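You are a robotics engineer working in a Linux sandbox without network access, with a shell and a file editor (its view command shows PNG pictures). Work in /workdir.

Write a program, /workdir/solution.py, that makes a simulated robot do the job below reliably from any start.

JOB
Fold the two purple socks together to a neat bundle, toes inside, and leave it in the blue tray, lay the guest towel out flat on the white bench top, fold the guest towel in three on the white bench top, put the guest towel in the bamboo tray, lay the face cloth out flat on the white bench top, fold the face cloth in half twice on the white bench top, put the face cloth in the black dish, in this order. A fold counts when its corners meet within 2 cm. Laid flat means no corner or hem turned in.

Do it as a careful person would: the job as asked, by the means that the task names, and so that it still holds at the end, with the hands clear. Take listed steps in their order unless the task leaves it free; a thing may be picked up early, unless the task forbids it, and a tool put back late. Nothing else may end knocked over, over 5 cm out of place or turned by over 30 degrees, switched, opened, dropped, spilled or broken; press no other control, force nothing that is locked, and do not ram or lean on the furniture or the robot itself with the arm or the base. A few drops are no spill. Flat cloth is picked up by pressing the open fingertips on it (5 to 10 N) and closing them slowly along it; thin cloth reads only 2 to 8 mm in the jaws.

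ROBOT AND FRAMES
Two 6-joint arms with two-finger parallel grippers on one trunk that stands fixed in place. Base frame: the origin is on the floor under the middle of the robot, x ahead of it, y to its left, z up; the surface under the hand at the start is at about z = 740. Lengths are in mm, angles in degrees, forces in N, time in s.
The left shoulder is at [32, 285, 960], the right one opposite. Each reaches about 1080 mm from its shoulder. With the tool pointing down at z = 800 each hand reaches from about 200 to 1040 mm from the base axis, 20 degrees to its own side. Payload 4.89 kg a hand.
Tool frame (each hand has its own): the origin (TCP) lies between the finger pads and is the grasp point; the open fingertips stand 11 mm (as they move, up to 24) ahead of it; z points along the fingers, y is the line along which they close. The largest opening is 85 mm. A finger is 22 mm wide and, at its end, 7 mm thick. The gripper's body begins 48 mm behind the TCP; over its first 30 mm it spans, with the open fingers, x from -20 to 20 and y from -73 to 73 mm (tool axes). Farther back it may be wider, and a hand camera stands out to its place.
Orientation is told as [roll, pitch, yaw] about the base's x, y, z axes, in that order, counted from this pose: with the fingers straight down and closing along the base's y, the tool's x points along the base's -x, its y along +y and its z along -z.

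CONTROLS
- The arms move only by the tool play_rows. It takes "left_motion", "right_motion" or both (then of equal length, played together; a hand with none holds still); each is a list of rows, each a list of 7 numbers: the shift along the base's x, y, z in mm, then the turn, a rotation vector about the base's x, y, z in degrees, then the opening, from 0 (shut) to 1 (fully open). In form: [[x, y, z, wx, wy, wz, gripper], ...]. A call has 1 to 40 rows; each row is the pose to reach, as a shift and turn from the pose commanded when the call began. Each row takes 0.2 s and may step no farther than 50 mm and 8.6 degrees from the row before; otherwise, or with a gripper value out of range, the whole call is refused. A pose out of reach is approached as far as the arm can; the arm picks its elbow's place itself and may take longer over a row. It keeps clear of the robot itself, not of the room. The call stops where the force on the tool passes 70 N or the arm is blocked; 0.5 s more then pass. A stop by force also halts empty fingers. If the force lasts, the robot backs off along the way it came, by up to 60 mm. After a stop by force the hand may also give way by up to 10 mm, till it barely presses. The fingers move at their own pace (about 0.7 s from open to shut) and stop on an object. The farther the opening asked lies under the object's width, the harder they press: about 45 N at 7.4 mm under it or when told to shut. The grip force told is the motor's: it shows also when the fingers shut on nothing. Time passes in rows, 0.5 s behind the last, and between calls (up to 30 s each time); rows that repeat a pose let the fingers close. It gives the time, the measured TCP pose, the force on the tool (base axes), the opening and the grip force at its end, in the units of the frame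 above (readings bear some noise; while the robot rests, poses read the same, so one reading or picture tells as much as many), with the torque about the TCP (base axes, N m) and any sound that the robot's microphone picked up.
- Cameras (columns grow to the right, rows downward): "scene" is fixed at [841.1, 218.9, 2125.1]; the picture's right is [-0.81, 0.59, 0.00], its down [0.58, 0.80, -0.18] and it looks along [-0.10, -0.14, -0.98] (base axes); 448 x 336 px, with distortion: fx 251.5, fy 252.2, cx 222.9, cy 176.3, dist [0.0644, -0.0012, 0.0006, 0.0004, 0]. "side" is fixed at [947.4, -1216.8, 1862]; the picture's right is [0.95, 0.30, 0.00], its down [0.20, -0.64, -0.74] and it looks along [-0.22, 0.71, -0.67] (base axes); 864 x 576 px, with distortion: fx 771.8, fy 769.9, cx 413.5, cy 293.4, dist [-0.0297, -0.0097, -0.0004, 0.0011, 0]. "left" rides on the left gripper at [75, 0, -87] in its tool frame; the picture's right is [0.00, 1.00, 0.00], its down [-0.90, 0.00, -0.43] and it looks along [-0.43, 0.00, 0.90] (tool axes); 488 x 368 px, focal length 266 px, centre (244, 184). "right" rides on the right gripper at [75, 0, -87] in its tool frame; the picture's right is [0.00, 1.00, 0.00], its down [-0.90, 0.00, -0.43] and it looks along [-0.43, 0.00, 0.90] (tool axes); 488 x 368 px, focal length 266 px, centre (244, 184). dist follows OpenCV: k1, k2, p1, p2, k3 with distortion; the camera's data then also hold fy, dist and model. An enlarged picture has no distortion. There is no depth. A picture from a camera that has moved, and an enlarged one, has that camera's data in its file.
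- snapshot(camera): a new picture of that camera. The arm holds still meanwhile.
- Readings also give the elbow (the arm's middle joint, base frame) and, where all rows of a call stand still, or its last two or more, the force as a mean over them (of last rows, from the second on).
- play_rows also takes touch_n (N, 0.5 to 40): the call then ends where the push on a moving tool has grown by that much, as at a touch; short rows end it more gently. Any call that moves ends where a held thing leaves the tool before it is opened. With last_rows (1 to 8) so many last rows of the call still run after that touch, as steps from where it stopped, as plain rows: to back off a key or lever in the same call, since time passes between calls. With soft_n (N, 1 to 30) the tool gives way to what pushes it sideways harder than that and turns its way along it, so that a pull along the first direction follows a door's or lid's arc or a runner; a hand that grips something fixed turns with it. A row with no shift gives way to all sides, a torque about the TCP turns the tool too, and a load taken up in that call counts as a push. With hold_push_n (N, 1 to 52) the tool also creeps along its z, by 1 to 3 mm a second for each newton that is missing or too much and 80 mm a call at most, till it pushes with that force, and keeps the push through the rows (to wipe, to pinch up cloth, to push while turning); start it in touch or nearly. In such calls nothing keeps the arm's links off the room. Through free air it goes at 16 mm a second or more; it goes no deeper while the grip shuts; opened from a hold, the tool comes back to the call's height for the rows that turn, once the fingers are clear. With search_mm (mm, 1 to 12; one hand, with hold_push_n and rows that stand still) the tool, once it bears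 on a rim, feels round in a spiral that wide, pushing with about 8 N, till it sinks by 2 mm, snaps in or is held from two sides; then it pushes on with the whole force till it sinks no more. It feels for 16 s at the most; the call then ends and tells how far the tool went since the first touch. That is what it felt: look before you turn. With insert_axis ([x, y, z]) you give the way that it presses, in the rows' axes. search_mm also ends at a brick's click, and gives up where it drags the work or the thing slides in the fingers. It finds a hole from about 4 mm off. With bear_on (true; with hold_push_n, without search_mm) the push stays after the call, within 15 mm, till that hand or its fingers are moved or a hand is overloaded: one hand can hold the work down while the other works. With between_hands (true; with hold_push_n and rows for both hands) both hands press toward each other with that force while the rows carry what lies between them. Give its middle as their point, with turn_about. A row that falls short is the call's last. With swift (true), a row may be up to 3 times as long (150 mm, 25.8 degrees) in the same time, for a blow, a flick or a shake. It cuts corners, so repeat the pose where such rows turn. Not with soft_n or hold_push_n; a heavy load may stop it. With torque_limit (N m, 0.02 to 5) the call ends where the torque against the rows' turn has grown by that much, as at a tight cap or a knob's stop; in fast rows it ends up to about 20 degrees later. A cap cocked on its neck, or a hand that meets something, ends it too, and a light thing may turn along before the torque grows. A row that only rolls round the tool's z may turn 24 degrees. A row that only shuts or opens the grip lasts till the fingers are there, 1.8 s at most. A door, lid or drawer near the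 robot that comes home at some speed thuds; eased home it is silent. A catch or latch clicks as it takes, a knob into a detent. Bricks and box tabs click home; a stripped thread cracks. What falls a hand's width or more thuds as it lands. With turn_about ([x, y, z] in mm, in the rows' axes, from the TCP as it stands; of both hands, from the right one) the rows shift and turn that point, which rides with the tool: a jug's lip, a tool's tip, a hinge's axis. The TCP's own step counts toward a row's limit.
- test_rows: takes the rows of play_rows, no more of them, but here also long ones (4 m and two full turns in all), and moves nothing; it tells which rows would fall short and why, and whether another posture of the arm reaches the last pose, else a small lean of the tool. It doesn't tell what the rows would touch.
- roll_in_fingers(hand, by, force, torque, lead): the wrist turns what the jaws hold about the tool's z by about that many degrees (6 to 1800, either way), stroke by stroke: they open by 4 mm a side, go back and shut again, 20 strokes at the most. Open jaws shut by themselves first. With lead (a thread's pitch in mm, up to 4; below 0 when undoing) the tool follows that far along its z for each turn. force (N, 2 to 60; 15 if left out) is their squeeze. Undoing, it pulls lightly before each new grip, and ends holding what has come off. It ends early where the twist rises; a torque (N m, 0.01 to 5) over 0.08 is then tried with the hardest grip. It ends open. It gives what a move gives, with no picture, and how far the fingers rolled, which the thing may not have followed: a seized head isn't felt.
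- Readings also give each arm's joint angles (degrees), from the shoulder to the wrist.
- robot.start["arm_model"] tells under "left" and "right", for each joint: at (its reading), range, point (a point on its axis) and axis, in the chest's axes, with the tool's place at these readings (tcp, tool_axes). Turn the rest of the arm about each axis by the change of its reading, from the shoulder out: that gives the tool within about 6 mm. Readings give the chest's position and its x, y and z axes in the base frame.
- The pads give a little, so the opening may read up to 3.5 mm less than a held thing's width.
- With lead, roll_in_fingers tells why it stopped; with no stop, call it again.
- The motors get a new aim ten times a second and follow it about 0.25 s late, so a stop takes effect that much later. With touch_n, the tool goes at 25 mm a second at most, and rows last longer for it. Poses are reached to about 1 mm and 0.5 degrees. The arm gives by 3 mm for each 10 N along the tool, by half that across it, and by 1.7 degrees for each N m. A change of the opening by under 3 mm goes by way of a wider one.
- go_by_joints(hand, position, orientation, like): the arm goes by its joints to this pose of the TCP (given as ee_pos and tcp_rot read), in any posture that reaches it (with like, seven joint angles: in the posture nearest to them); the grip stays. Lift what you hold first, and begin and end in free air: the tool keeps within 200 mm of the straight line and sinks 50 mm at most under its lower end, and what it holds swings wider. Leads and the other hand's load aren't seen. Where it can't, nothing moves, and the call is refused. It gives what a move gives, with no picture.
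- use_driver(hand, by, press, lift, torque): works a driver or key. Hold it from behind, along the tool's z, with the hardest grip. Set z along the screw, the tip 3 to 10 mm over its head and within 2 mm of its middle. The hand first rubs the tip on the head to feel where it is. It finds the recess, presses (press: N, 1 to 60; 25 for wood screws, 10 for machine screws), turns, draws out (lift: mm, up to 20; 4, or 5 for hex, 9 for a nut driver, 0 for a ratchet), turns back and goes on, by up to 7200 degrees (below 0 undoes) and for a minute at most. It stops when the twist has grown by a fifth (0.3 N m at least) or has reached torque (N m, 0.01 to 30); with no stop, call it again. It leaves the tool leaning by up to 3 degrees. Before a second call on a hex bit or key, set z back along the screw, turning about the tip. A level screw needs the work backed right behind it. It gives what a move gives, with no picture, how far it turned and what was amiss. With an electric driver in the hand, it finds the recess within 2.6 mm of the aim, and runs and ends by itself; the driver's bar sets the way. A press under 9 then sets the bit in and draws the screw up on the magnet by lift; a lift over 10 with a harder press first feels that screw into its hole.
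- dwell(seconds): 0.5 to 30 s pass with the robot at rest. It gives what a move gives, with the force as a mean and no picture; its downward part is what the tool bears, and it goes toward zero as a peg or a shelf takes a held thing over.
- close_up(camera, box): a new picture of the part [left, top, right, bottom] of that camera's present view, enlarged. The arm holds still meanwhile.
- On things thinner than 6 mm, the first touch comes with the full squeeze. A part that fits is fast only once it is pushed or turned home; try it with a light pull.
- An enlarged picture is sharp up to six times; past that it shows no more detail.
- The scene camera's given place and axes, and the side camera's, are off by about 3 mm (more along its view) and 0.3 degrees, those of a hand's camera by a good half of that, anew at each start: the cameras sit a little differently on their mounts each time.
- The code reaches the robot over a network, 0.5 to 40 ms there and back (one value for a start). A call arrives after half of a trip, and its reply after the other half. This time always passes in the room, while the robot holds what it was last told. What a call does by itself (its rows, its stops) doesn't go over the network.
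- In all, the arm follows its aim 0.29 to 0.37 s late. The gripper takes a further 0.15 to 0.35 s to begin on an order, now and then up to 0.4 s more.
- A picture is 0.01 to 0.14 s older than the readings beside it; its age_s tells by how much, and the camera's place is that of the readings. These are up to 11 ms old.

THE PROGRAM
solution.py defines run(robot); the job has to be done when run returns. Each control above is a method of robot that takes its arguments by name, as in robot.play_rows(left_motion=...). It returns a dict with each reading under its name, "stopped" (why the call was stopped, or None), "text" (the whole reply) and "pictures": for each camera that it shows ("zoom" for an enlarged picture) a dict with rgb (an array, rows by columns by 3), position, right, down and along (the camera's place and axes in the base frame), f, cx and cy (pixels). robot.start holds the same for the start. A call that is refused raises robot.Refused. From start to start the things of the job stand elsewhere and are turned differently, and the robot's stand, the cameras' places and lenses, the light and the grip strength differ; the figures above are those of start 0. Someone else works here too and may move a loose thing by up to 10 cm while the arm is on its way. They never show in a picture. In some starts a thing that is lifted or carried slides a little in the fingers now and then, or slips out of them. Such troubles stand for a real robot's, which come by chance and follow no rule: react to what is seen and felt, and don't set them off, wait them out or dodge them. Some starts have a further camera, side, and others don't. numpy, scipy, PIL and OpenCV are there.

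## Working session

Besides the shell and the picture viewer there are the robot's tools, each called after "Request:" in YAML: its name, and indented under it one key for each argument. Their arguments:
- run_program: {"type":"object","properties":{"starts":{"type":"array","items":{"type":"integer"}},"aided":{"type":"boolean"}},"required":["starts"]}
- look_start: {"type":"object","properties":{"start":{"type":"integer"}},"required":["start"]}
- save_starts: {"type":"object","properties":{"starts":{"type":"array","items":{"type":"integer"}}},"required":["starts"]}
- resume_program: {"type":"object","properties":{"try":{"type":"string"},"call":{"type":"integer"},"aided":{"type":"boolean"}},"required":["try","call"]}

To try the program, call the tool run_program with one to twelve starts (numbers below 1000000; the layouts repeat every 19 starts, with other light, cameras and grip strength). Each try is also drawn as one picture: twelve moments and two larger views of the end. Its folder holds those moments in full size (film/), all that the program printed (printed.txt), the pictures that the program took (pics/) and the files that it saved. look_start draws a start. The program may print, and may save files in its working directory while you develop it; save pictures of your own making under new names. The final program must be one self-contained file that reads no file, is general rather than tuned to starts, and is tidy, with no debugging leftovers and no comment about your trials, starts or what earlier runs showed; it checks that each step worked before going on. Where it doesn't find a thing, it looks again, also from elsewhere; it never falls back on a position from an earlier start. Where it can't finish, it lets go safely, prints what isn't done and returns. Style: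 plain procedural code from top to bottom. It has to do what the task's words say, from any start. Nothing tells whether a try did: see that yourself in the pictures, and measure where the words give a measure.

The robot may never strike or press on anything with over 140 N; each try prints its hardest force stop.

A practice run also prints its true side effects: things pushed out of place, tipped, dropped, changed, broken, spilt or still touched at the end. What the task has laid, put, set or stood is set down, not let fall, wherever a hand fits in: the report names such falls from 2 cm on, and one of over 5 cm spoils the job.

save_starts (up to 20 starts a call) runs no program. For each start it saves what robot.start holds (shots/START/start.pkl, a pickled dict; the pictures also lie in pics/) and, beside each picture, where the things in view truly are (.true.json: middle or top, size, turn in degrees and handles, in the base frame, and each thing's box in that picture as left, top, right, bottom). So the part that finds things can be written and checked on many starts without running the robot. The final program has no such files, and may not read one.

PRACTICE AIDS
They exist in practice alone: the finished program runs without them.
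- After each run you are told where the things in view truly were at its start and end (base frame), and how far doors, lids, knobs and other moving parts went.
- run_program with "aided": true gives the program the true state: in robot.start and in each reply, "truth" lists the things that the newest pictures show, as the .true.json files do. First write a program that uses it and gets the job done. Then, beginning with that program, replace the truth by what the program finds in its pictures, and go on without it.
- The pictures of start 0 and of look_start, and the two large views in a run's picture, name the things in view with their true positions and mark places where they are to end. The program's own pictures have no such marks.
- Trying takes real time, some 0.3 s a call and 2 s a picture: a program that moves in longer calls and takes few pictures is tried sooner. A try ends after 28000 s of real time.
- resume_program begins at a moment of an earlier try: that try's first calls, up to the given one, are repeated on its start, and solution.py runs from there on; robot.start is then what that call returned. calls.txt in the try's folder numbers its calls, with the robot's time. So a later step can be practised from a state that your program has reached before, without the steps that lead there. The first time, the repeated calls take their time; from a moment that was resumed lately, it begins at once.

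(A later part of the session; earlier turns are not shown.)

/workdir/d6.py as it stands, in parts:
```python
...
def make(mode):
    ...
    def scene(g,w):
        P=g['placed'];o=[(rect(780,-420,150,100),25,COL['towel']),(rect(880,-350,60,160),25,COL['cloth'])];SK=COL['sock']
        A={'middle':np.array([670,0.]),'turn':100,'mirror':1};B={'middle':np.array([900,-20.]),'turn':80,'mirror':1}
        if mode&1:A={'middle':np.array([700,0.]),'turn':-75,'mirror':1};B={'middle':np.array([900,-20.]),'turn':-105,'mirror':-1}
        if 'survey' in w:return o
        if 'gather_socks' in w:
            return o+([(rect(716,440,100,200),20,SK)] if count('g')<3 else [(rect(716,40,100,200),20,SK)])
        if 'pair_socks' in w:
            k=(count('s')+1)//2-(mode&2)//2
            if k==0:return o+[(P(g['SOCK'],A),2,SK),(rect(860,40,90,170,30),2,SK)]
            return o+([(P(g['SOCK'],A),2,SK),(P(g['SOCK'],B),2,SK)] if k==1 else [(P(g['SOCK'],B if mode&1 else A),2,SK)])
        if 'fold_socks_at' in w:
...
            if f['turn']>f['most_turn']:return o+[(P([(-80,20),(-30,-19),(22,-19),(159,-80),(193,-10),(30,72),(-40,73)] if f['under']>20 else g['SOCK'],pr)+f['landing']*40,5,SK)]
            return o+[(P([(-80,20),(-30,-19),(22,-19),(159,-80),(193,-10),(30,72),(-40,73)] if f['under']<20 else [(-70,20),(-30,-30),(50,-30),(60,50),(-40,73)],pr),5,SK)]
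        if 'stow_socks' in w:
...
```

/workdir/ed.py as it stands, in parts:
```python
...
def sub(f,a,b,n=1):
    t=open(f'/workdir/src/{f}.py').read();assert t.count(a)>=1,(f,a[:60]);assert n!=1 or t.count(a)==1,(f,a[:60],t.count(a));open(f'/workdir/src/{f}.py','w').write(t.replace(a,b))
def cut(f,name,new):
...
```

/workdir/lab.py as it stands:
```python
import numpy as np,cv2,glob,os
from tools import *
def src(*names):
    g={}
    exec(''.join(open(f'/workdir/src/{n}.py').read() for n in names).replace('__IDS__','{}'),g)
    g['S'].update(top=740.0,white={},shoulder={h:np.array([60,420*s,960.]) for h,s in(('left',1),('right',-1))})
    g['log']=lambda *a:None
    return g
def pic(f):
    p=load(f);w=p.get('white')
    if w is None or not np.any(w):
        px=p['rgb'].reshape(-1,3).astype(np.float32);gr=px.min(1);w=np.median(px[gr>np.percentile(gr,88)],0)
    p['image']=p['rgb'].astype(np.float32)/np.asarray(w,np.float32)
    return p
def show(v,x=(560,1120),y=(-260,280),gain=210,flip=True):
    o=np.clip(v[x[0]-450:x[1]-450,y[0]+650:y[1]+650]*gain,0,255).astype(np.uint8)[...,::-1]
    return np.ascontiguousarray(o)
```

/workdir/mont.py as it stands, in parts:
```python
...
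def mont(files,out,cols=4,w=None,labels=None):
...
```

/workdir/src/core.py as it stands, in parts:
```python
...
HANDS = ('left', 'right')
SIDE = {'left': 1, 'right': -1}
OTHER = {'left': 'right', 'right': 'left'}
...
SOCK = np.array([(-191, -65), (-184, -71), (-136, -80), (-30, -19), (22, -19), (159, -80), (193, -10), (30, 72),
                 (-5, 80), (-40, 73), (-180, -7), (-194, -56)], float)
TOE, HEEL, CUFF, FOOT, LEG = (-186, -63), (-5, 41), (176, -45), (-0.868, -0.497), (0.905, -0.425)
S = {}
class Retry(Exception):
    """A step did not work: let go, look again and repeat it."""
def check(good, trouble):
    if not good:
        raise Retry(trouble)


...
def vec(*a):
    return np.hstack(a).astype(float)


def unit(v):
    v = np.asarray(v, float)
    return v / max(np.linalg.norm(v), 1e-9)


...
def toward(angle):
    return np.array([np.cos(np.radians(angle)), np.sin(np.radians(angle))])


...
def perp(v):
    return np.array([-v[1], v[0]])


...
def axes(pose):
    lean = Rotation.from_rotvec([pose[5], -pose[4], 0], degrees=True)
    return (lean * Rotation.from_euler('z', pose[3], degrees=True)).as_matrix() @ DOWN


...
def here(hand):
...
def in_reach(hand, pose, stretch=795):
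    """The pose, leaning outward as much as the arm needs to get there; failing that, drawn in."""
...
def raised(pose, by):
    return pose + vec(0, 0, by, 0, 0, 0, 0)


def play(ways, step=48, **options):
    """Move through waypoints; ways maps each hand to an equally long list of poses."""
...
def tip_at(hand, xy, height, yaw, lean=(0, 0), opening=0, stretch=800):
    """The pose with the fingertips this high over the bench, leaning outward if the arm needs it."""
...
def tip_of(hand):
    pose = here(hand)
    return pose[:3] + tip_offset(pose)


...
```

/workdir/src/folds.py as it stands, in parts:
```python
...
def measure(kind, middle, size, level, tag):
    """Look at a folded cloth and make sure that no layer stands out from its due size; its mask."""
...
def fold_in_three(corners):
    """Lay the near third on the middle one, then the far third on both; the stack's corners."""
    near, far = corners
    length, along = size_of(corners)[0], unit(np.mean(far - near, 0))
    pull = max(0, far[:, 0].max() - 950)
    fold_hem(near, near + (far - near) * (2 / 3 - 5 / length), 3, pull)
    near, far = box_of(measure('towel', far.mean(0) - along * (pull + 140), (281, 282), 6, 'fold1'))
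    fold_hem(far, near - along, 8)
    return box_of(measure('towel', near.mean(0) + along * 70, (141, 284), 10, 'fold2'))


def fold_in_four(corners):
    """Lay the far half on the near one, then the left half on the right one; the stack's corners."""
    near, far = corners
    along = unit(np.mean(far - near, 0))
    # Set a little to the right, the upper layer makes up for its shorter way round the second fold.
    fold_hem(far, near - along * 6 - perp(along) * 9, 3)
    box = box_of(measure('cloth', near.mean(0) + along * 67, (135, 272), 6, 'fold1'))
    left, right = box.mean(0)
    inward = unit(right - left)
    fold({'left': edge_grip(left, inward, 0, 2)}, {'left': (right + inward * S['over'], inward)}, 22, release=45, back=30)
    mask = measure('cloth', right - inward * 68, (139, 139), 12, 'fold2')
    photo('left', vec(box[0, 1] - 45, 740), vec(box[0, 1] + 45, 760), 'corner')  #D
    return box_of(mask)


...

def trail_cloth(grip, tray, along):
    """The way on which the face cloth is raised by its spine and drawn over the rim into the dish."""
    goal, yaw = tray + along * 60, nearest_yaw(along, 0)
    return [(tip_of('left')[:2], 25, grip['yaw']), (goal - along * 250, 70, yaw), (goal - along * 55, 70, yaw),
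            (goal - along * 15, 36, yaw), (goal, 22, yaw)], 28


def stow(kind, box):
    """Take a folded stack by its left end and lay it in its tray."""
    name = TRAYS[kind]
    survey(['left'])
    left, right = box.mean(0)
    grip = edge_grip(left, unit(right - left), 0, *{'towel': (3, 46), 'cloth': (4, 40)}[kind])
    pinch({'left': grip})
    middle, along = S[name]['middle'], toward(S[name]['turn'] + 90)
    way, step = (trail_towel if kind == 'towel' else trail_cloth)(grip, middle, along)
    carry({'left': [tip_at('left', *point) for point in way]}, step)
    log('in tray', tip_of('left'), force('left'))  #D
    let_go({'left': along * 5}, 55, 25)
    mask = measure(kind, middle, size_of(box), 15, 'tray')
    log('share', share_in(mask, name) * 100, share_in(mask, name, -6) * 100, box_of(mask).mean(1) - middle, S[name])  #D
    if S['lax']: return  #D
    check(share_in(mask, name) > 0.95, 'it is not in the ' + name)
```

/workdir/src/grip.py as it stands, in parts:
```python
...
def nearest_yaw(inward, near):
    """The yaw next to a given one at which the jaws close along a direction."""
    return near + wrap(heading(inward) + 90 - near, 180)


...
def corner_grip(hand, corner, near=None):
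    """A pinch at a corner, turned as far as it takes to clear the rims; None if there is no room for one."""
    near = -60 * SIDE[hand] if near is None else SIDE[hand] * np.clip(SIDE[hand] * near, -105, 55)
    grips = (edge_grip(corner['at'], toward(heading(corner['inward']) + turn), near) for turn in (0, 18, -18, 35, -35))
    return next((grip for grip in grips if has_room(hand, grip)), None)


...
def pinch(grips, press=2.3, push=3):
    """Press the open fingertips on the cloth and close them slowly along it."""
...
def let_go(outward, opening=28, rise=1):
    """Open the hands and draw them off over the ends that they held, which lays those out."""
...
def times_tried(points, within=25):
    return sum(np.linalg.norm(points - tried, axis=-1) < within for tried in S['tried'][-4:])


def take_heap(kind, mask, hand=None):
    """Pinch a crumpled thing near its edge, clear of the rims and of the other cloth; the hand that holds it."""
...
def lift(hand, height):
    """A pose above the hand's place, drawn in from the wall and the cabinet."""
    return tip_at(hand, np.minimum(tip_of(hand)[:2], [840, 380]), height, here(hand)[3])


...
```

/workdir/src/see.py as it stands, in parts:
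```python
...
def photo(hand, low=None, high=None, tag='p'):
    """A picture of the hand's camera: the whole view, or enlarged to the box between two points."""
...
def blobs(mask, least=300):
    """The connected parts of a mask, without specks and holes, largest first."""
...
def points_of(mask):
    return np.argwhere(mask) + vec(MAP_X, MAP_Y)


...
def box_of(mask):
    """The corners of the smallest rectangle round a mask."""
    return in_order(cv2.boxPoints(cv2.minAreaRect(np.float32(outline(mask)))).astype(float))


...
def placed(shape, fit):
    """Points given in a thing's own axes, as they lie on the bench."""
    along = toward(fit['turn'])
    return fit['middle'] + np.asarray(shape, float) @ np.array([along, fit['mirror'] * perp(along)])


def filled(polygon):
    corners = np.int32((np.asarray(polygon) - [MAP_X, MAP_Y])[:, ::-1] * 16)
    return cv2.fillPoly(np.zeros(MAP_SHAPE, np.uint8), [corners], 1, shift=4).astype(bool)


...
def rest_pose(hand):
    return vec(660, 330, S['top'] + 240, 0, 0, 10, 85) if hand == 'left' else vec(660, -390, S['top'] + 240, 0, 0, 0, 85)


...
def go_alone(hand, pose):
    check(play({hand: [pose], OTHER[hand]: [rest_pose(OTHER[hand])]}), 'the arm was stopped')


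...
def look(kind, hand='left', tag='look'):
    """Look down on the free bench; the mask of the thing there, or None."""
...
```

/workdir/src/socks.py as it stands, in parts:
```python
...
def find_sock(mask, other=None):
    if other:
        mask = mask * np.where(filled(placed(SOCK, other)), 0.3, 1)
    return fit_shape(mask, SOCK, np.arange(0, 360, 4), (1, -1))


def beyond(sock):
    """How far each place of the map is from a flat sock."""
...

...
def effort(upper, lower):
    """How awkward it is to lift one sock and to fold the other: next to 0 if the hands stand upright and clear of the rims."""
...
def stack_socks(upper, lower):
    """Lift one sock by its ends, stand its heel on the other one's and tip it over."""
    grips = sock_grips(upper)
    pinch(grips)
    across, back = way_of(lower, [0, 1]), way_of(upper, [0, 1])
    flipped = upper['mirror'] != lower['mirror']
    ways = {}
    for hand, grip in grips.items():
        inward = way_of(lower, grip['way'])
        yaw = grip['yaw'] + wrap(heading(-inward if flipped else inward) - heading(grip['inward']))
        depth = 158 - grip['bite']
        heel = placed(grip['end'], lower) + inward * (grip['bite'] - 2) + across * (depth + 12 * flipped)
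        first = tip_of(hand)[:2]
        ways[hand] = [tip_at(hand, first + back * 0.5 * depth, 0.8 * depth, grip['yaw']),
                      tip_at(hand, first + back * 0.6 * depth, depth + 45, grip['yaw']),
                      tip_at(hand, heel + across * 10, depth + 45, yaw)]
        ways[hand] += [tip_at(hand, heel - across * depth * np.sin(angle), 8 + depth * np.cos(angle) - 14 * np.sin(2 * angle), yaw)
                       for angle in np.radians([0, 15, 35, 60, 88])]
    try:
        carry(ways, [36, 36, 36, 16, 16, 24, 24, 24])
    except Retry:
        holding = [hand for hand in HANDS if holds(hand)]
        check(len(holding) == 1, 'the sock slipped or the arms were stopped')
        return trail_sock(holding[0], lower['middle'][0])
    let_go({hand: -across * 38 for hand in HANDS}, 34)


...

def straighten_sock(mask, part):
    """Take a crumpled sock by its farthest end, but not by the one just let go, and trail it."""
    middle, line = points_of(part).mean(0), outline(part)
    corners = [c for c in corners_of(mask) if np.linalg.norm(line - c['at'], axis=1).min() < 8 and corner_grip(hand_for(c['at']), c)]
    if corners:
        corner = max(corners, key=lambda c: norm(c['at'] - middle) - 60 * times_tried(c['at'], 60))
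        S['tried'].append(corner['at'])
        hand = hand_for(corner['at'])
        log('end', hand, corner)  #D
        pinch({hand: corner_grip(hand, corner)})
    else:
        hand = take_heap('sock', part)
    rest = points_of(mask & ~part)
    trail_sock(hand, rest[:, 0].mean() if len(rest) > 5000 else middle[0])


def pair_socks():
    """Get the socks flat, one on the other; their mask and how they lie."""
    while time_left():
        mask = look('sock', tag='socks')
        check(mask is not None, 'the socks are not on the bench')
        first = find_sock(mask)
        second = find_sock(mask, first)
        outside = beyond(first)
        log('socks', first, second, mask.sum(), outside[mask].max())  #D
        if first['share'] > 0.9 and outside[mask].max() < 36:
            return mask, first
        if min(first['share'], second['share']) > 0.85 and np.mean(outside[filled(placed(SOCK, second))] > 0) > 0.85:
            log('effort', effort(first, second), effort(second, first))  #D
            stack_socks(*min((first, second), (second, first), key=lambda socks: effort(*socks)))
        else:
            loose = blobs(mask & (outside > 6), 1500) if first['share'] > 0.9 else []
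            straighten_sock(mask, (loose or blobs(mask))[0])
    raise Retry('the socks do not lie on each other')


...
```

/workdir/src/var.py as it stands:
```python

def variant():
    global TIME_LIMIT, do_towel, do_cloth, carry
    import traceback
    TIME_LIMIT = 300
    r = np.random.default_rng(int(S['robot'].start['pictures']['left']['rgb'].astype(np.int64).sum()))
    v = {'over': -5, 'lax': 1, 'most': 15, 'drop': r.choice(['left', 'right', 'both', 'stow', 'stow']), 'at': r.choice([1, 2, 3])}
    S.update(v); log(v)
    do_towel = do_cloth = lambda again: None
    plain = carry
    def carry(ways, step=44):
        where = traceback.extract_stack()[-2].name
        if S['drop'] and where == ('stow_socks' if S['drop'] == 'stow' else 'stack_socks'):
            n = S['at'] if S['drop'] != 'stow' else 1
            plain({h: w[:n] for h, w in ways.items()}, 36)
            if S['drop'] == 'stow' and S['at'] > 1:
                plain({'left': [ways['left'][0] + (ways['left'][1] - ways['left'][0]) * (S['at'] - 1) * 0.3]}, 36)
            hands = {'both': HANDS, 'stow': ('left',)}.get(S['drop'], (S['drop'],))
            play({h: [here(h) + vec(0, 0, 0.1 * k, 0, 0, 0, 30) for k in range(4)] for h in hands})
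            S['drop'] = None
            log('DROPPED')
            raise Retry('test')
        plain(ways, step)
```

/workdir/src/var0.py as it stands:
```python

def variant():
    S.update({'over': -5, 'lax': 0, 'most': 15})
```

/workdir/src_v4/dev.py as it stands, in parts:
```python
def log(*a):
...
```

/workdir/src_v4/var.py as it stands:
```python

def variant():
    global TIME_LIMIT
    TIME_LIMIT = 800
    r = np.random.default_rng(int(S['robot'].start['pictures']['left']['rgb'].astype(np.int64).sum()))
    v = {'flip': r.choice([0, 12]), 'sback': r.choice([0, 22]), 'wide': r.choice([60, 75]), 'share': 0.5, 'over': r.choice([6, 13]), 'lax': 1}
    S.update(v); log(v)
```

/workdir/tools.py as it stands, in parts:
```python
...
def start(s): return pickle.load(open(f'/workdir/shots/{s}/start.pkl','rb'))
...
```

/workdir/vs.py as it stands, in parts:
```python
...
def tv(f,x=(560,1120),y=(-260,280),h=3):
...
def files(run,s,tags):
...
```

```bash
cd /workdir && cat lg.sh vs.py mont.py m2.py build.py ed.py; ls runs/013_start2; W=1300 ./lg.sh 013 '1,200p' 2 3 | cut -c1-3000
```

```text
#!/bin/bash
# lg.sh run 'sed range' starts...
r=$1; rng=$2; shift; shift
for s in "$@"; do echo "== $s $(head -1 runs/${r}_start$s/log.txt | cut -c7-)"; tail -n +2 runs/${r}_start$s/log.txt | sed -n "$rng" | grep -vE "touch|tray \{|dish \{|basket \{|front |laid|apex|spread" | sed -E 's/s\/[0-9]+:/:/; s/PINCH (l|r)[a-z]+ f [-0-9.]+ w ([0-9.]+).*/\1\2/; s/, inward: \[[^]]*\]//g; s/, index: [0-9]+//g; s/(stretch \w+ [0-9.]+).*\] /\1 /; s/the cloth slipped or.*/SLIP/; s/the fingers shut on nothing/EMPTY/; s/([0-9]{2,})\.[0-9]\b/\1/g; s/\.0\b//g; s/, /,/g; s/(middle|turn|mirror|share|at|flaw|length): //g' | cut -c1-150 | tr '\n' '|' | cut -c1-${W:-1500}; echo; done
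from lab import *
import sys,re
g=src('core','see')
def tv(f,x=(560,1120),y=(-260,280),h=3):
    p=pic(f);return show(g['top_view'](p,h),x,y)
def auto(f,kind,r=230):
    p=pic(f);v=g['top_view'](p,3);b=g['blobs'](g['colour_mask'](v,kind),1500)
    c=np.clip(np.argwhere(b[0]).mean(0) if b else [300,650],r,[800-r,1350-r]).astype(int)
    return np.ascontiguousarray(np.clip(v[c[0]-r:c[0]+r,c[1]-r:c[1]+r]*215,0,255).astype(np.uint8)[...,::-1])
def files(run,s,tags):
    return [f for f in sorted(glob.glob(f'/workdir/runs/{run}_start{s}/k*.png')) if re.fullmatch(tags,f[:-4].split('_')[-1])]
import sys,cv2,numpy as np
def mont(files,out,cols=4,w=None,labels=None):
    ims=[cv2.imread(f) if isinstance(f,str) else f for f in files]
    if w is None: w=ims[0].shape[1]
    h=int(ims[0].shape[0]*w/ims[0].shape[1])
    o=[]
    for i,m in enumerate(ims):
        m=cv2.resize(m,(w,h),interpolation=cv2.INTER_AREA if m.shape[1]>w else cv2.INTER_CUBIC)
        t=labels[i] if labels else (files[i].split('/')[-1][:-4] if isinstance(files[i],str) else str(i))
        cv2.putText(m,t,(3,14),0,0.45,(0,0,0),3);cv2.putText(m,t,(3,14),0,0.45,(255,255,255),1)
        o.append(m)
    while len(o)%cols:o.append(np.zeros_like(o[0]))
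    cv2.imwrite(out,np.vstack([np.hstack(o[i:i+cols]) for i in range(0,len(o),cols)]))
if __name__=='__main__':
    mont(sys.argv[4:],sys.argv[1],int(sys.argv[2]),int(sys.argv[3]))
from vs import *; from mont import mont
import sys
def crop(f,kind,r,h,k=2):
    p=pic(f);v=g['top_view'](p,h);b=g['blobs'](g['colour_mask'](v,kind),1500)
    c=np.argwhere(b[0]).mean(0).astype(int)
    v=np.pad(v,((r,r),(r,r),(0,0)))
    v=np.clip(v[c[0]:c[0]+2*r,c[1]:c[1]+2*r]*(255 if kind=='cloth' else 330),0,255).astype(np.uint8)[...,::-1]
    v=cv2.resize(v,None,fx=k,fy=k,interpolation=cv2.INTER_CUBIC)
    cv2.line(v,(10,30),(10+20*k,30),(0,0,255),2)
    return v
if __name__=='__main__':
    run=sys.argv[1];ss=sys.argv[2:]
    A=[];B=[];C=[];D=[]
    for s in ss:
        A.append(crop(files(run,s,'sfold')[-1],'sock',105,15));B.append(crop(files(run,s,'tray')[0],'sock',105,25))
    ims=[];lab=[]
    for i in range(0,len(ss),6):
        ims+=A[i:i+6]+B[i:i+6];lab+=ss[i:i+6]*2
    mont(ims,'v/a.png',6,300,lab)
    ims=[];lab=[]
    for s in ss:
        C.append(crop(files(run,s,'fold2')[-1],'cloth',95,10));D.append(crop(files(run,s,'tray')[-1],'cloth',95,15))
    for i in range(0,len(ss),6):
        ims+=C[i:i+6]+D[i:i+6];lab+=[s+' '+open(f'runs/{run}_start{s}/log.txt').readline()[7:16] for s in ss[i:i+6]]*2
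    mont(ims,'v/b.png',6,300,lab)
import sys
t=''.join(open(f'/workdir/src/{n}.py').read() for n in sys.argv[1:])
compile(t,'s','exec');open('/workdir/solution.py','w').write(t)
import re
def sub(f,a,b,n=1):
    t=open(f'/workdir/src/{f}.py').read();assert t.count(a)>=1,(f,a[:60]);assert n!=1 or t.count(a)==1,(f,a[:60],t.count(a));open(f'/workdir/src/{f}.py','w').write(t.replace(a,b))
def cut(f,name,new):
    t=open(f'/workdir/src/{f}.py').read();m=re.search(rf'^def {name}\(.*?(?=^def |^# -----|\Z)',t,re.S|re.M);assert m,name
    open(f'/workdir/src/{f}.py','w').write(t[:m.start()]+(new.strip('\n')+'\n\n\n' if new else '')+t[m.end():])
calls.txt
film
film.png
k001_survey.json
k001_survey.png
k002_survey.json
k002_survey.png
k003_wide.json
k003_wide.png
k004_socks.json
k004_socks.png
k005_survey.json
k005_survey.png
k006_survey.json
k006_survey.png
k007_search.json
k007_search.png
k008_search.json
k008_search.png
k009_search.json
k009_search.png
k010_wide.json
k010_wide.png
k011_socks.json
k011_socks.png
k012_wide.json
k012_wide.png
k013_socks.json
k013_socks.png
k014_wide.json
k014_wide.png
k015_socks.json
k015_socks.png
k016_wide.json
k016_wide.png
k017_socks.json
k017_socks.png
k018_wide.json
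k018_wide.png
k019_socks.json
k019_socks.png
k020_wide.json
k020_wide.png
k021_socks.json
k021_socks.png
k022_wide.json
k022_wide.png
k023_socks.json
k023_socks.png
k024_wide.json
k024_wide.png
k025_socks.json
k025_socks.png
k026_wide.json
k026_wide.png
k027_socks.json
k027_socks.png
log.txt
pics
printed.txt
solution.py
== 2 {over: -5, lax: 1, most: 15, drop: both, at: 2}
6: socks {[728,8],278,1,1} {[937,-14],281,1,1} 68065 214|6: effort 6.9 1.1|16: l3.7|16: r3.1|20: DROPPED|20: RETRY the sock slipped or the arms were stopped|39: socks {[727,8],278,1,1} {[978,-36],103,-1,0.5} 52823 269|56: l8.1|71: socks {[727,8],278,1,1} {[911,-45],85,1,0.6} 57550 184|85: l3.3|100: socks {[728,8],278,1,1} {[907,4],253,-1,0.6} 54474 160|118: l7.9|133: socks {[728,8],278,1,1} {[906,-36],84,-1,0.6} 55341 157|154: r9.1|169: socks {[728,8],278,1,1} {[902,40],100,-1,0.6} 53083 165|182: r3.8|198: socks {[728,8],278,1,1} {[940,11],120,1,0.6} 54063 186|212: r4.5|229: socks {[728,8],278,1,1} {[887,106],286,1,0.6} 54387 185|243: r4.3|259: socks {[728,8],278,1,1} {[901,-6],89,-1,0.5} 50468 165|274: r4.6|290: socks {[728,8],278,1,1} {[900,67],113,-1,0.6} 54049 183|304: l3.9|317: RETRY the socks do not lie on each other|323: STEP the socks bundled in the blue tray the socks do not lie on each other|

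== 3 {over: -5, lax: 1, most: 15, drop: both, at: 3}
6: socks {[728,-22],287,1,1} {[869,-29],261,-1,1} 68967 208|6: effort 8.8 17|18: l1.5|18: r3.5|23: DROPPED|23: RETRY the sock slipped or the arms were stopped|44: socks {[869,-29],261,-1,1} {[816,-61],287,-1,0.8} 53378 121|44: end left {[833,132],angle: 68,6.5}|52: l3.5|66: socks {[869,-29],261,-1,1} {[702,-7],73,1,0.8} 61163 174|77: l6.1|93: socks {[869,-28],261,-1,1} {[727,-87],66,-1,0.6} 54402 168|93: end left {[787,92],angle: 103,3.9}|102: l4.8|116: socks {[869,-28],261,-1,1} {[689,-43],80,1,0.7} 60615 182|127: l6.1|143: socks {[869,-28],261,-1,1} {[750,-23],243,-1,0.7} 56274 183|159: l3.1|173: socks {[869,-28],261,-1,1} {[654,-15],274,-1,0.5} 53599 203|184: l4.8|199: socks {[869,-28],261,-1,1} {[707,-3],264,-1,0.5} 54057 171|210: l3|226: socks {[869,-28],261,-1,1} {[728,-23],87,-1,0.7} 56938 175|237: l3.8|253: socks {[869,-28],261,-1,1} {[707,-41],255,-1,0.7} 57899 170|268: l3.1|281: socks {[869,-28],261,-1,1} {[653,-38],85,-1,0.5} 54026 215|294: l2.7|306: RETRY the socks do not lie on each other|310: STEP the socks bundled in the blue tray the socks do not lie on each other|
```

```bash
cd /workdir && cat > t.py <<'E'
from vs import *; from mont import mont
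ims=[];lab=[]
for s in (2,3,4,5):
    fs=files('013',s,'socks')[1:7]
    for f in fs:
        ims.append(tv(f,(560,1080),(-260,280),3));lab.append(f'{s} '+f.split('/')[-1][:4])
mont(ims,'v/a.png',6,320,lab)
E
python t.py
```

```text
(no output)
```

View /workdir/v/a.png

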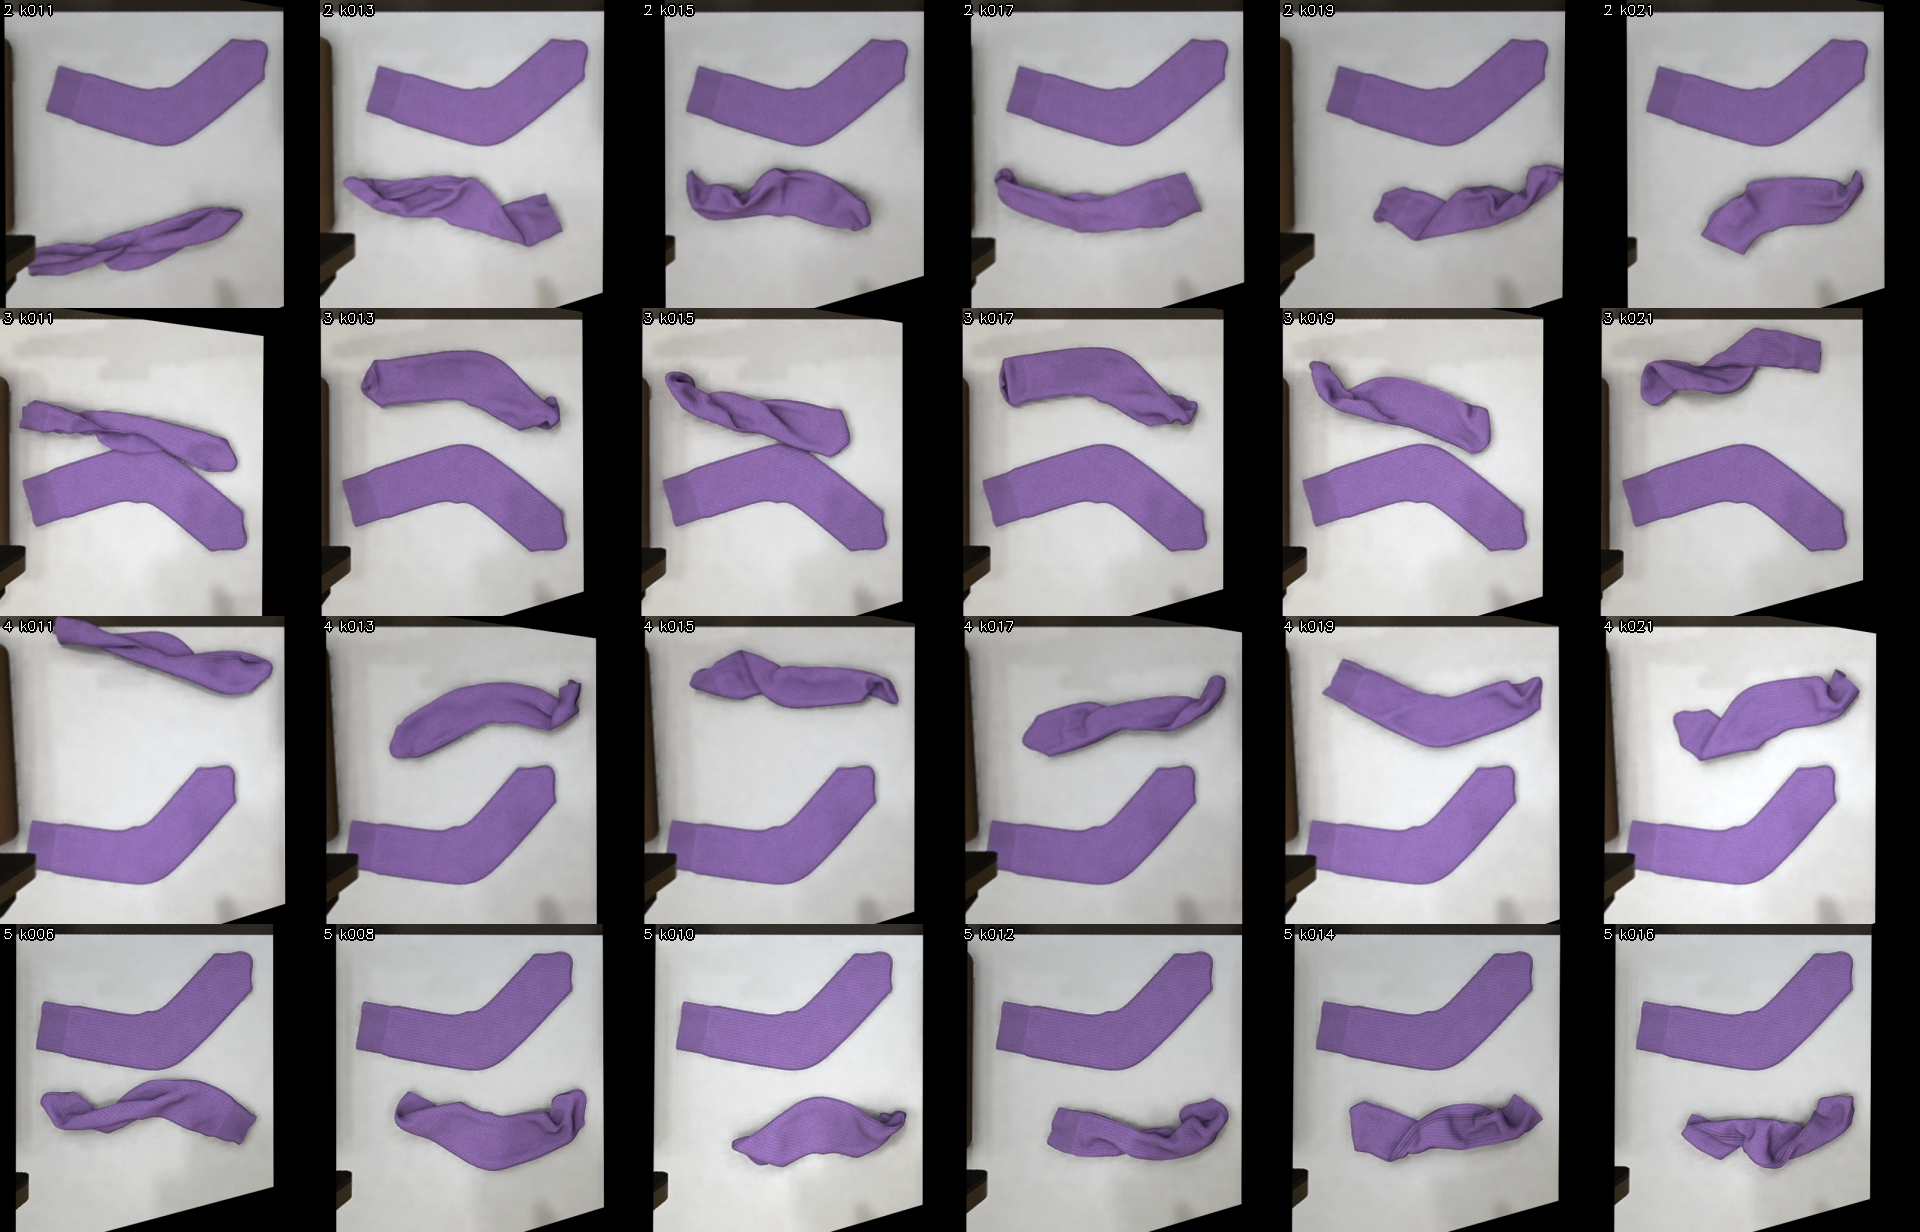

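```bash
cd /workdir && cp -r src src_v5 && cat > t.py <<'E'
from ed import *
sub('socks',"return trail_sock(holding[0], lower['middle'][0])","return trail_sock(holding[0], lower)")
cut('socks','trail_sock','''
def trail_sock(hand, lower):
    """Let a sock hang from the hand and lay it along the other one, ending on the hand's own side."""
    far, near = sorted(placed([TOE, CUFF], lower), key=lambda end: SIDE[hand] * end[1])
    heel, yaw, lean = placed(HEEL, lower), nearest_yaw(near - far, -25 * SIDE[hand]), vec(0, -15 * SIDE[hand])
    path = (far, 380, lean), (far, 381, lean), (far + (heel - far) * 0.15, 325, lean), (heel, 165, lean), (near + unit(heel - near) * 35, 14, 0 * lean)
    way = [lift(hand, 380)] + [tip_at(hand, xy, height, yaw, tilt) for xy, height, tilt in path]
    carry({hand: way, OTHER[hand]: [rest_pose(OTHER[hand])] * len(way)}, [44, 24, 20, 14, 20, 20])
    let_go({hand: unit(near - heel) * 20}, 34, 20)
''')
cut('socks','straighten_sock','''
def take_sock(part):
    """Pinch a sock that does not lie flat at one of its ends, else at a fold; the hand that holds it."""
    points = points_of(part)
    for hand in sorted(HANDS, key=lambda hand: times_tried(points[np.argmax(SIDE[hand] * points[:, 1])], 60)):
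        run = SIDE[hand] * points[:, 1]
        end, back = (points[np.abs(run - run.max() + by) < 6].mean(0) for by in (3, 50))
        grip = np.ptp(run) > 120 and corner_grip(hand, {'at': end, 'inward': unit(back - end)})
        if grip:
            S['tried'].append(end)
            pinch({hand: dict(grip, height=10)})
            return hand
    return take_heap('sock', part)
''')
cut('socks','pair_socks','''
def pair_socks():
    """Get one sock onto the other; their mask and how they lie."""
    for attempt in range(8):
        mask = look('sock', tag='socks')
        check(mask is not None, 'the socks are not on the bench')
        first = find_sock(mask)
        second = find_sock(mask, first)
        outside = beyond(first)
        log('socks', first, second, mask.sum(), outside[mask].max(), np.sum(mask & (outside > 6)))  #D
        if first['share'] > 0.85 and outside[mask].max() < 70 and np.sum(mask & (outside > 6)) < 9000:
            return mask, first
        if min(first['share'], second['share']) > 0.85 and np.mean(outside[filled(placed(SOCK, second))] > 0) > 0.85:
            log('effort', effort(first, second), effort(second, first))  #D
            stack_socks(*min((first, second), (second, first), key=lambda socks: effort(*socks)))
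        else:
            trail_sock(take_sock((blobs(mask & (outside > 6), 1500) or [mask])[0]), first)
    raise Retry('the socks do not lie on each other')
''')
sub('socks','for attempt in range(8):','for _ in range(8):')
cut('folds','trail_cloth','''
def trail_cloth(grip, tray, along):
    """The way on which the face cloth is raised by its spine and drawn over the rim into the dish."""
    goal, yaw = tray + along * 60 - perp(along) * 5, nearest_yaw(along, 0)
    high, lean = S['high'], along * S['ahead']
    return [(tip_of('left')[:2], 22, grip['yaw'], lean * 0.3), (goal - along * 250, high, yaw, lean), (goal - along * 55, high, yaw, lean),
            (goal - along * 15, 34, yaw, lean * 0.5), (goal, 26, yaw)], 28
''')
sub('folds',"""    photo('left', vec(box[0, 1] - 45, 740), vec(box[0, 1] + 45, 760), 'corner')  #D
""","""    oblique('right', box_of(mask)[0, 1], 45, 45, 'corner')  #D
""")
sub('folds',"""    if S['lax']: return  #D
    check(share_in""","""    oblique('left', *((box_of(mask)[0, 1], 45, 45, 'dcorner') if kind == 'cloth' else (box_of(mask)[:, 1].mean(0), 80, 85, 'tend')))  #D
    if S['lax']: return  #D
    check(share_in""")
sub('folds',"""    return box_of(measure('towel', near.mean(0) + along * 70, (141, 284), 10, 'fold2'))""","""    box = box_of(measure('towel', near.mean(0) + along * 70, (141, 284), 10, 'fold2'))
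    oblique('right', box[:, 1].mean(0), 80, 85, 'bend')  #D
    return box""")
open('src/dev.py','a').write('''
def oblique(hand, xy, yaw, radius, tag):
    pose = vec(0, 0, 0, yaw, toward(yaw) * 27, 85)
    frame = axes(pose)
    pose[:3] = vec(xy, S['top'] + 8) - frame @ [-0.43, 0, 0.903] * (190 if radius < 60 else 230) - frame @ [75, 0, -87]
    go_alone(hand, in_reach(hand, raised(pose, 80)))
    play({hand: [in_reach(hand, pose)]})
    photo(hand, vec(xy - radius * 0.7, 740), vec(xy + radius * 0.7, 760), tag)
    play({hand: [in_reach(hand, raised(pose, 110))]})
''')
open('src/var.py','w').write('''
def variant():
    global TIME_LIMIT, carry
    import traceback
    TIME_LIMIT = 1150
    r = np.random.default_rng(int(S['robot'].start['pictures']['left']['rgb'].astype(np.int64).sum()))
    high, ahead = [(70, 0), (45, 25), (45, 25)][r.integers(3)]
    v = {'over': int(r.choice([-5, 0, 0, 4])), 'high': high, 'ahead': ahead, 'lax': 1, 'most': 15, 'drop': r.choice(['left', 'right', 'both', '', '']), 'at': r.choice([1, 2, 3])}
    S.update(v); log(v)
    plain = carry
    def carry(ways, step=44):
        where = traceback.extract_stack()[-2].name
        if S['drop'] and where == 'stack_socks':
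            plain({h: w[:S['at']] for h, w in ways.items()}, 36)
            hands = {'both': HANDS}.get(S['drop'], (S['drop'],))
            play({h: [here(h) + vec(0, 0, 0.1 * k, 0, 0, 0, 30) for k in range(4)] for h in hands})
            S['drop'] = None
            log('DROPPED')
            raise Retry('test')
        plain(ways, step)
''')
open('src/var0.py','w').write('''
def variant():
    S.update({'over': 0, 'lax': 0, 'most': 15, 'high': 45, 'ahead': 25})
''')
E
python t.py && python build.py core see grip socks flat folds main dev var0 && cat d6.py | head -80
```

```text
from mock import *
import sys,inspect
def local(fn):
    f=[f for f in inspect.stack() if f.function==fn]
    return f[0].frame.f_locals if f else None
def make(mode):
    n={}
    def count(k):n[k]=n.get(k,0)+1;return n[k]
    def scene(g,w):
        P=g['placed'];o=[(rect(780,-420,150,100),25,COL['towel']),(rect(880,-350,60,160),25,COL['cloth'])];SK=COL['sock']
        A={'middle':np.array([670,0.]),'turn':100,'mirror':1};B={'middle':np.array([900,-20.]),'turn':80,'mirror':1}
        if mode&1:A={'middle':np.array([700,0.]),'turn':-75,'mirror':1};B={'middle':np.array([900,-20.]),'turn':-105,'mirror':-1}
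        if 'survey' in w:return o
        if 'gather_socks' in w:
            return o+([(rect(716,440,100,200),20,SK)] if count('g')<3 else [(rect(716,40,100,200),20,SK)])
        if 'pair_socks' in w:
            k=(count('s')+1)//2-(mode&2)//2
            if k==0:return o+[(P(g['SOCK'],A),2,SK),(rect(860,40,90,170,30),2,SK)]
            return o+([(P(g['SOCK'],A),2,SK),(P(g['SOCK'],B),2,SK)] if k==1 else [(P(g['SOCK'],B if mode&1 else A),2,SK)])
        if 'fold_socks_at' in w:
            f=local('fold_socks_at');pr=f['pair']
            if f['turn']>f['most_turn']:return o+[(P([(-80,20),(-30,-19),(22,-19),(159,-80),(193,-10),(30,72),(-40,73)] if f['under']>20 else g['SOCK'],pr)+f['landing']*40,5,SK)]
            return o+[(P([(-80,20),(-30,-19),(22,-19),(159,-80),(193,-10),(30,72),(-40,73)] if f['under']<20 else [(-70,20),(-30,-30),(50,-30),(60,50),(-40,73)],pr),5,SK)]
        if 'stow_socks' in w:
            if mode&2 and count('t')==1:return o+[(rect(716,440,120,120),20,SK)]
            if mode&2 and n['t']==2:return o+[(rect(716,440,120,260),20,SK)]
            return o+[(rect(716,530,120,120),20,SK)]
        t=g['tip_of']
        if 'lay_flat' in w and 'search' not in w:
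            f=local('lay_flat');kind=f['kind'];W,L=g['SIZES'][kind];c=COL[kind]
            if 'draw_out' in w:
                d=local('draw_out');h=d['hand'];p=t(h)[:2];u=np.array([-.58,-.81*g['SIDE'][h]]);v=np.array([-u[1],u[0]]);d=(180 if d['short'] else np.hypot(W,L)-(t(h)[2]-740)+20)
                return o+[(np.array([p,p+u*(d-80)+v*80,p+u*d,p+u*(d-80)-v*80]),3,c)]
            if 'take_hem' in w:
                d=local('take_hem');p=d['far'];q=d['aside'];u=(q-p)/np.linalg.norm(q-p);v=np.array([-u[1],u[0]]);v=v*np.sign(-v[0])
                return o+[(np.array([p,p+u*100,p+u*100+v*100,p+v*100]),3,c)]
            if 'take_neighbour' in w:
                h=[h for h in('left','right') if g['holds'](h)][0];p=t(h)[:2];s=g['SIDE'][h]
                return o+[(np.array([p,p+[-150,-s*140],p+[0,-s*300]]),3,c)]
            if local('look') and 'see' not in w:count(kind)
            a=n[kind]-(mode&2)//2*(kind=='towel')
            x0=612 if kind=='towel' else 640
            if a==0:return o+[(rect(800,60,150,100),5,COL['cloth'])]
            if a==1:return o
            if a==2 and mode&2:return o+[(rect(800,60,150,100,20),5,c)]
            if a==2 or a==3 and mode&2:return o+[(rect(800,10,L*.9 if kind=='towel' else L,W,90 if mode&1 else -80),2,c)] if kind=='towel' else o+[(np.array([[640,-130],[910,-110],[890,80],[700,60],[630,0]])*[1,1-2*(mode&1)],2,c)]
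            if a==3 or a==4 and mode&2:
                r=rect(x0+L/2,10,L,W);return o+[(np.vstack([r[0],r[1]-[60,0],r[1]+[0,60],r[2:]]),2,c)]
            return o+[(rect(x0+L/2,10,L,W),2,c)]
        if 'measure' in w:
            f=local('measure');k=f['kind']
            return o+[({('towel','fold1'):rect(810,10,280,280),('towel','fold2'):rect(740,10,140,280),('cloth','fold1'):rect(708,10,135,270),('cloth','fold2'):rect(708,-57,135,135),
                ('towel','tray'):rect(940,435,140,280),('cloth','tray'):rect(708,313,135,135)}[k,f['tag']],8,COL[k])]
        return o
    return scene
for m in map(int,sys.argv[2:]):
    print('mode',m);dry(m,make(m));t=open('/tmp/dry/log.txt').read();print(t[:int(sys.argv[1])]+''.join(l[:200]+'\n' for l in t.split('\n') if any(k in l for k in('RETRY','FLAT','STEP','BOX','DRAG','HEM','share'))))
```

```bash
cd /workdir && (timeout 550 python d6.py 0 1 2>&1 | tail -25 | cut -c1-200) & cd /workdir; sleep 1; wait; sed -n 1,60p mock.py | cut -c1-220 | head -5
```

```text
255s/40: FLAT
271s/42: BOX fold1 [[[670.0, 151.0], [670.0, -131.0]], [[952.0, 151.0], [952.0, -131.0]]] [282.0, 282.0] [1.0, 0.0] 100.7
287s/44: BOX fold2 [[[669.0, 150.0], [669.0, -130.0]], [[810.0, 150.0], [810.0, -130.0]]] [141.0, 280.0] [0.0, -4.0] 101.0
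294s/45: blue tray {middle: [716.0, 531.0], turn: 3.2, mirror: 1, share: 1.0}
294s/45: bamboo tray {middle: [940.0, 435.0], turn: -2.5, mirror: 1, share: 1.0}
294s/45: black dish {middle: [708.0, 313.0], turn: 0.0, mirror: 1, share: 1.0}
314s/47: BOX tray [[[870.0, 572.0], [870.0, 297.0]], [[1007.0, 572.0], [1007.0, 297.0]]] [137.0, 275.0] [-4.0, -5.0] 101.1
314s/47: share 100.0 100.0 [[-70.0, -0.5], [67.0, -0.5]] {middle: [940.0, 435.0], turn: -2.5, mirror: 1, share: 1.0}
322s/47: STEP the guest towel folded in the bamboo tray None
325s/48: blue tray {middle: [716.0, 531.0], turn: 3.2, mirror: 1, share: 1.0}
325s/48: bamboo tray {middle: [940.0, 435.0], turn: -2.5, mirror: 1, share: 1.0}
325s/48: black dish {middle: [708.0, 313.0], turn: 0.0, mirror: 1, share: 1.0}
325s/49: basket {middle: [800.0, -370.0], turn: 3.2, mirror: 1, share: 1.0}
404s/58: HEM {left: {at: [639.9, 130.0], inward: [0.6, -0.8], angle: 90.2, flaw: 0.0, index: 744}, right: {at: [910.2, 109.7], inward: [-0.8, -0.6], angle: 88.1, flaw: 0.2, index: 473}}
436s/62: HEM {left: {at: [640.0, 145.0], inward: [0.7, -0.7], angle: 90.0, flaw: 0.0, index: 772}, right: {at: [640.0, -125.0], inward: [0.7, 0.7], angle: 90.0, flaw: 0.0, index: 0}}
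458s/66: FLAT
474s/68: BOX fold1 [[[640.0, 146.0], [640.0, -126.0]], [[776.0, 146.0], [776.0, -126.0]]] [136.0, 272.0] [1.0, -0.0] 101.1
488s/69: BOX fold2 [[[641.0, 9.0], [641.0, -123.0]], [[774.0, 9.0], [774.0, -123.0]]] [133.0, 132.0] [-6.0, -7.0] 101.5
495s/70: blue tray {middle: [716.0, 531.0], turn: 3.2, mirror: 1, share: 1.0}
495s/70: bamboo tray {middle: [940.0, 435.0], turn: -2.5, mirror: 1, share: 1.0}
495s/70: black dish {middle: [708.0, 313.0], turn: 0.0, mirror: 1, share: 1.0}
510s/72: BOX tray [[[641.0, 380.0], [641.0, 246.0]], [[775.0, 380.0], [775.0, 246.0]]] [134.0, 134.0] [1.0, 2.0] 101.5
510s/72: share 100.0 100.0 [[-67.0, 0.0], [67.0, 0.0]] {middle: [708.0, 313.0], turn: 0.0, mirror: 1, share: 1.0}
516s/73: STEP the face cloth folded in the black dish None

"""dry run: ideal arms, rendered flat shapes; checks code, reach and clearance"""
import sys,os,numpy as np,cv2,pickle,kin
from scipy.spatial.transform import Rotation as Rot
class Refused(Exception):pass
class Mock:
```

```bash
cd /workdir && python build.py core see grip socks flat folds main dev var
```

```text
(no output)
```

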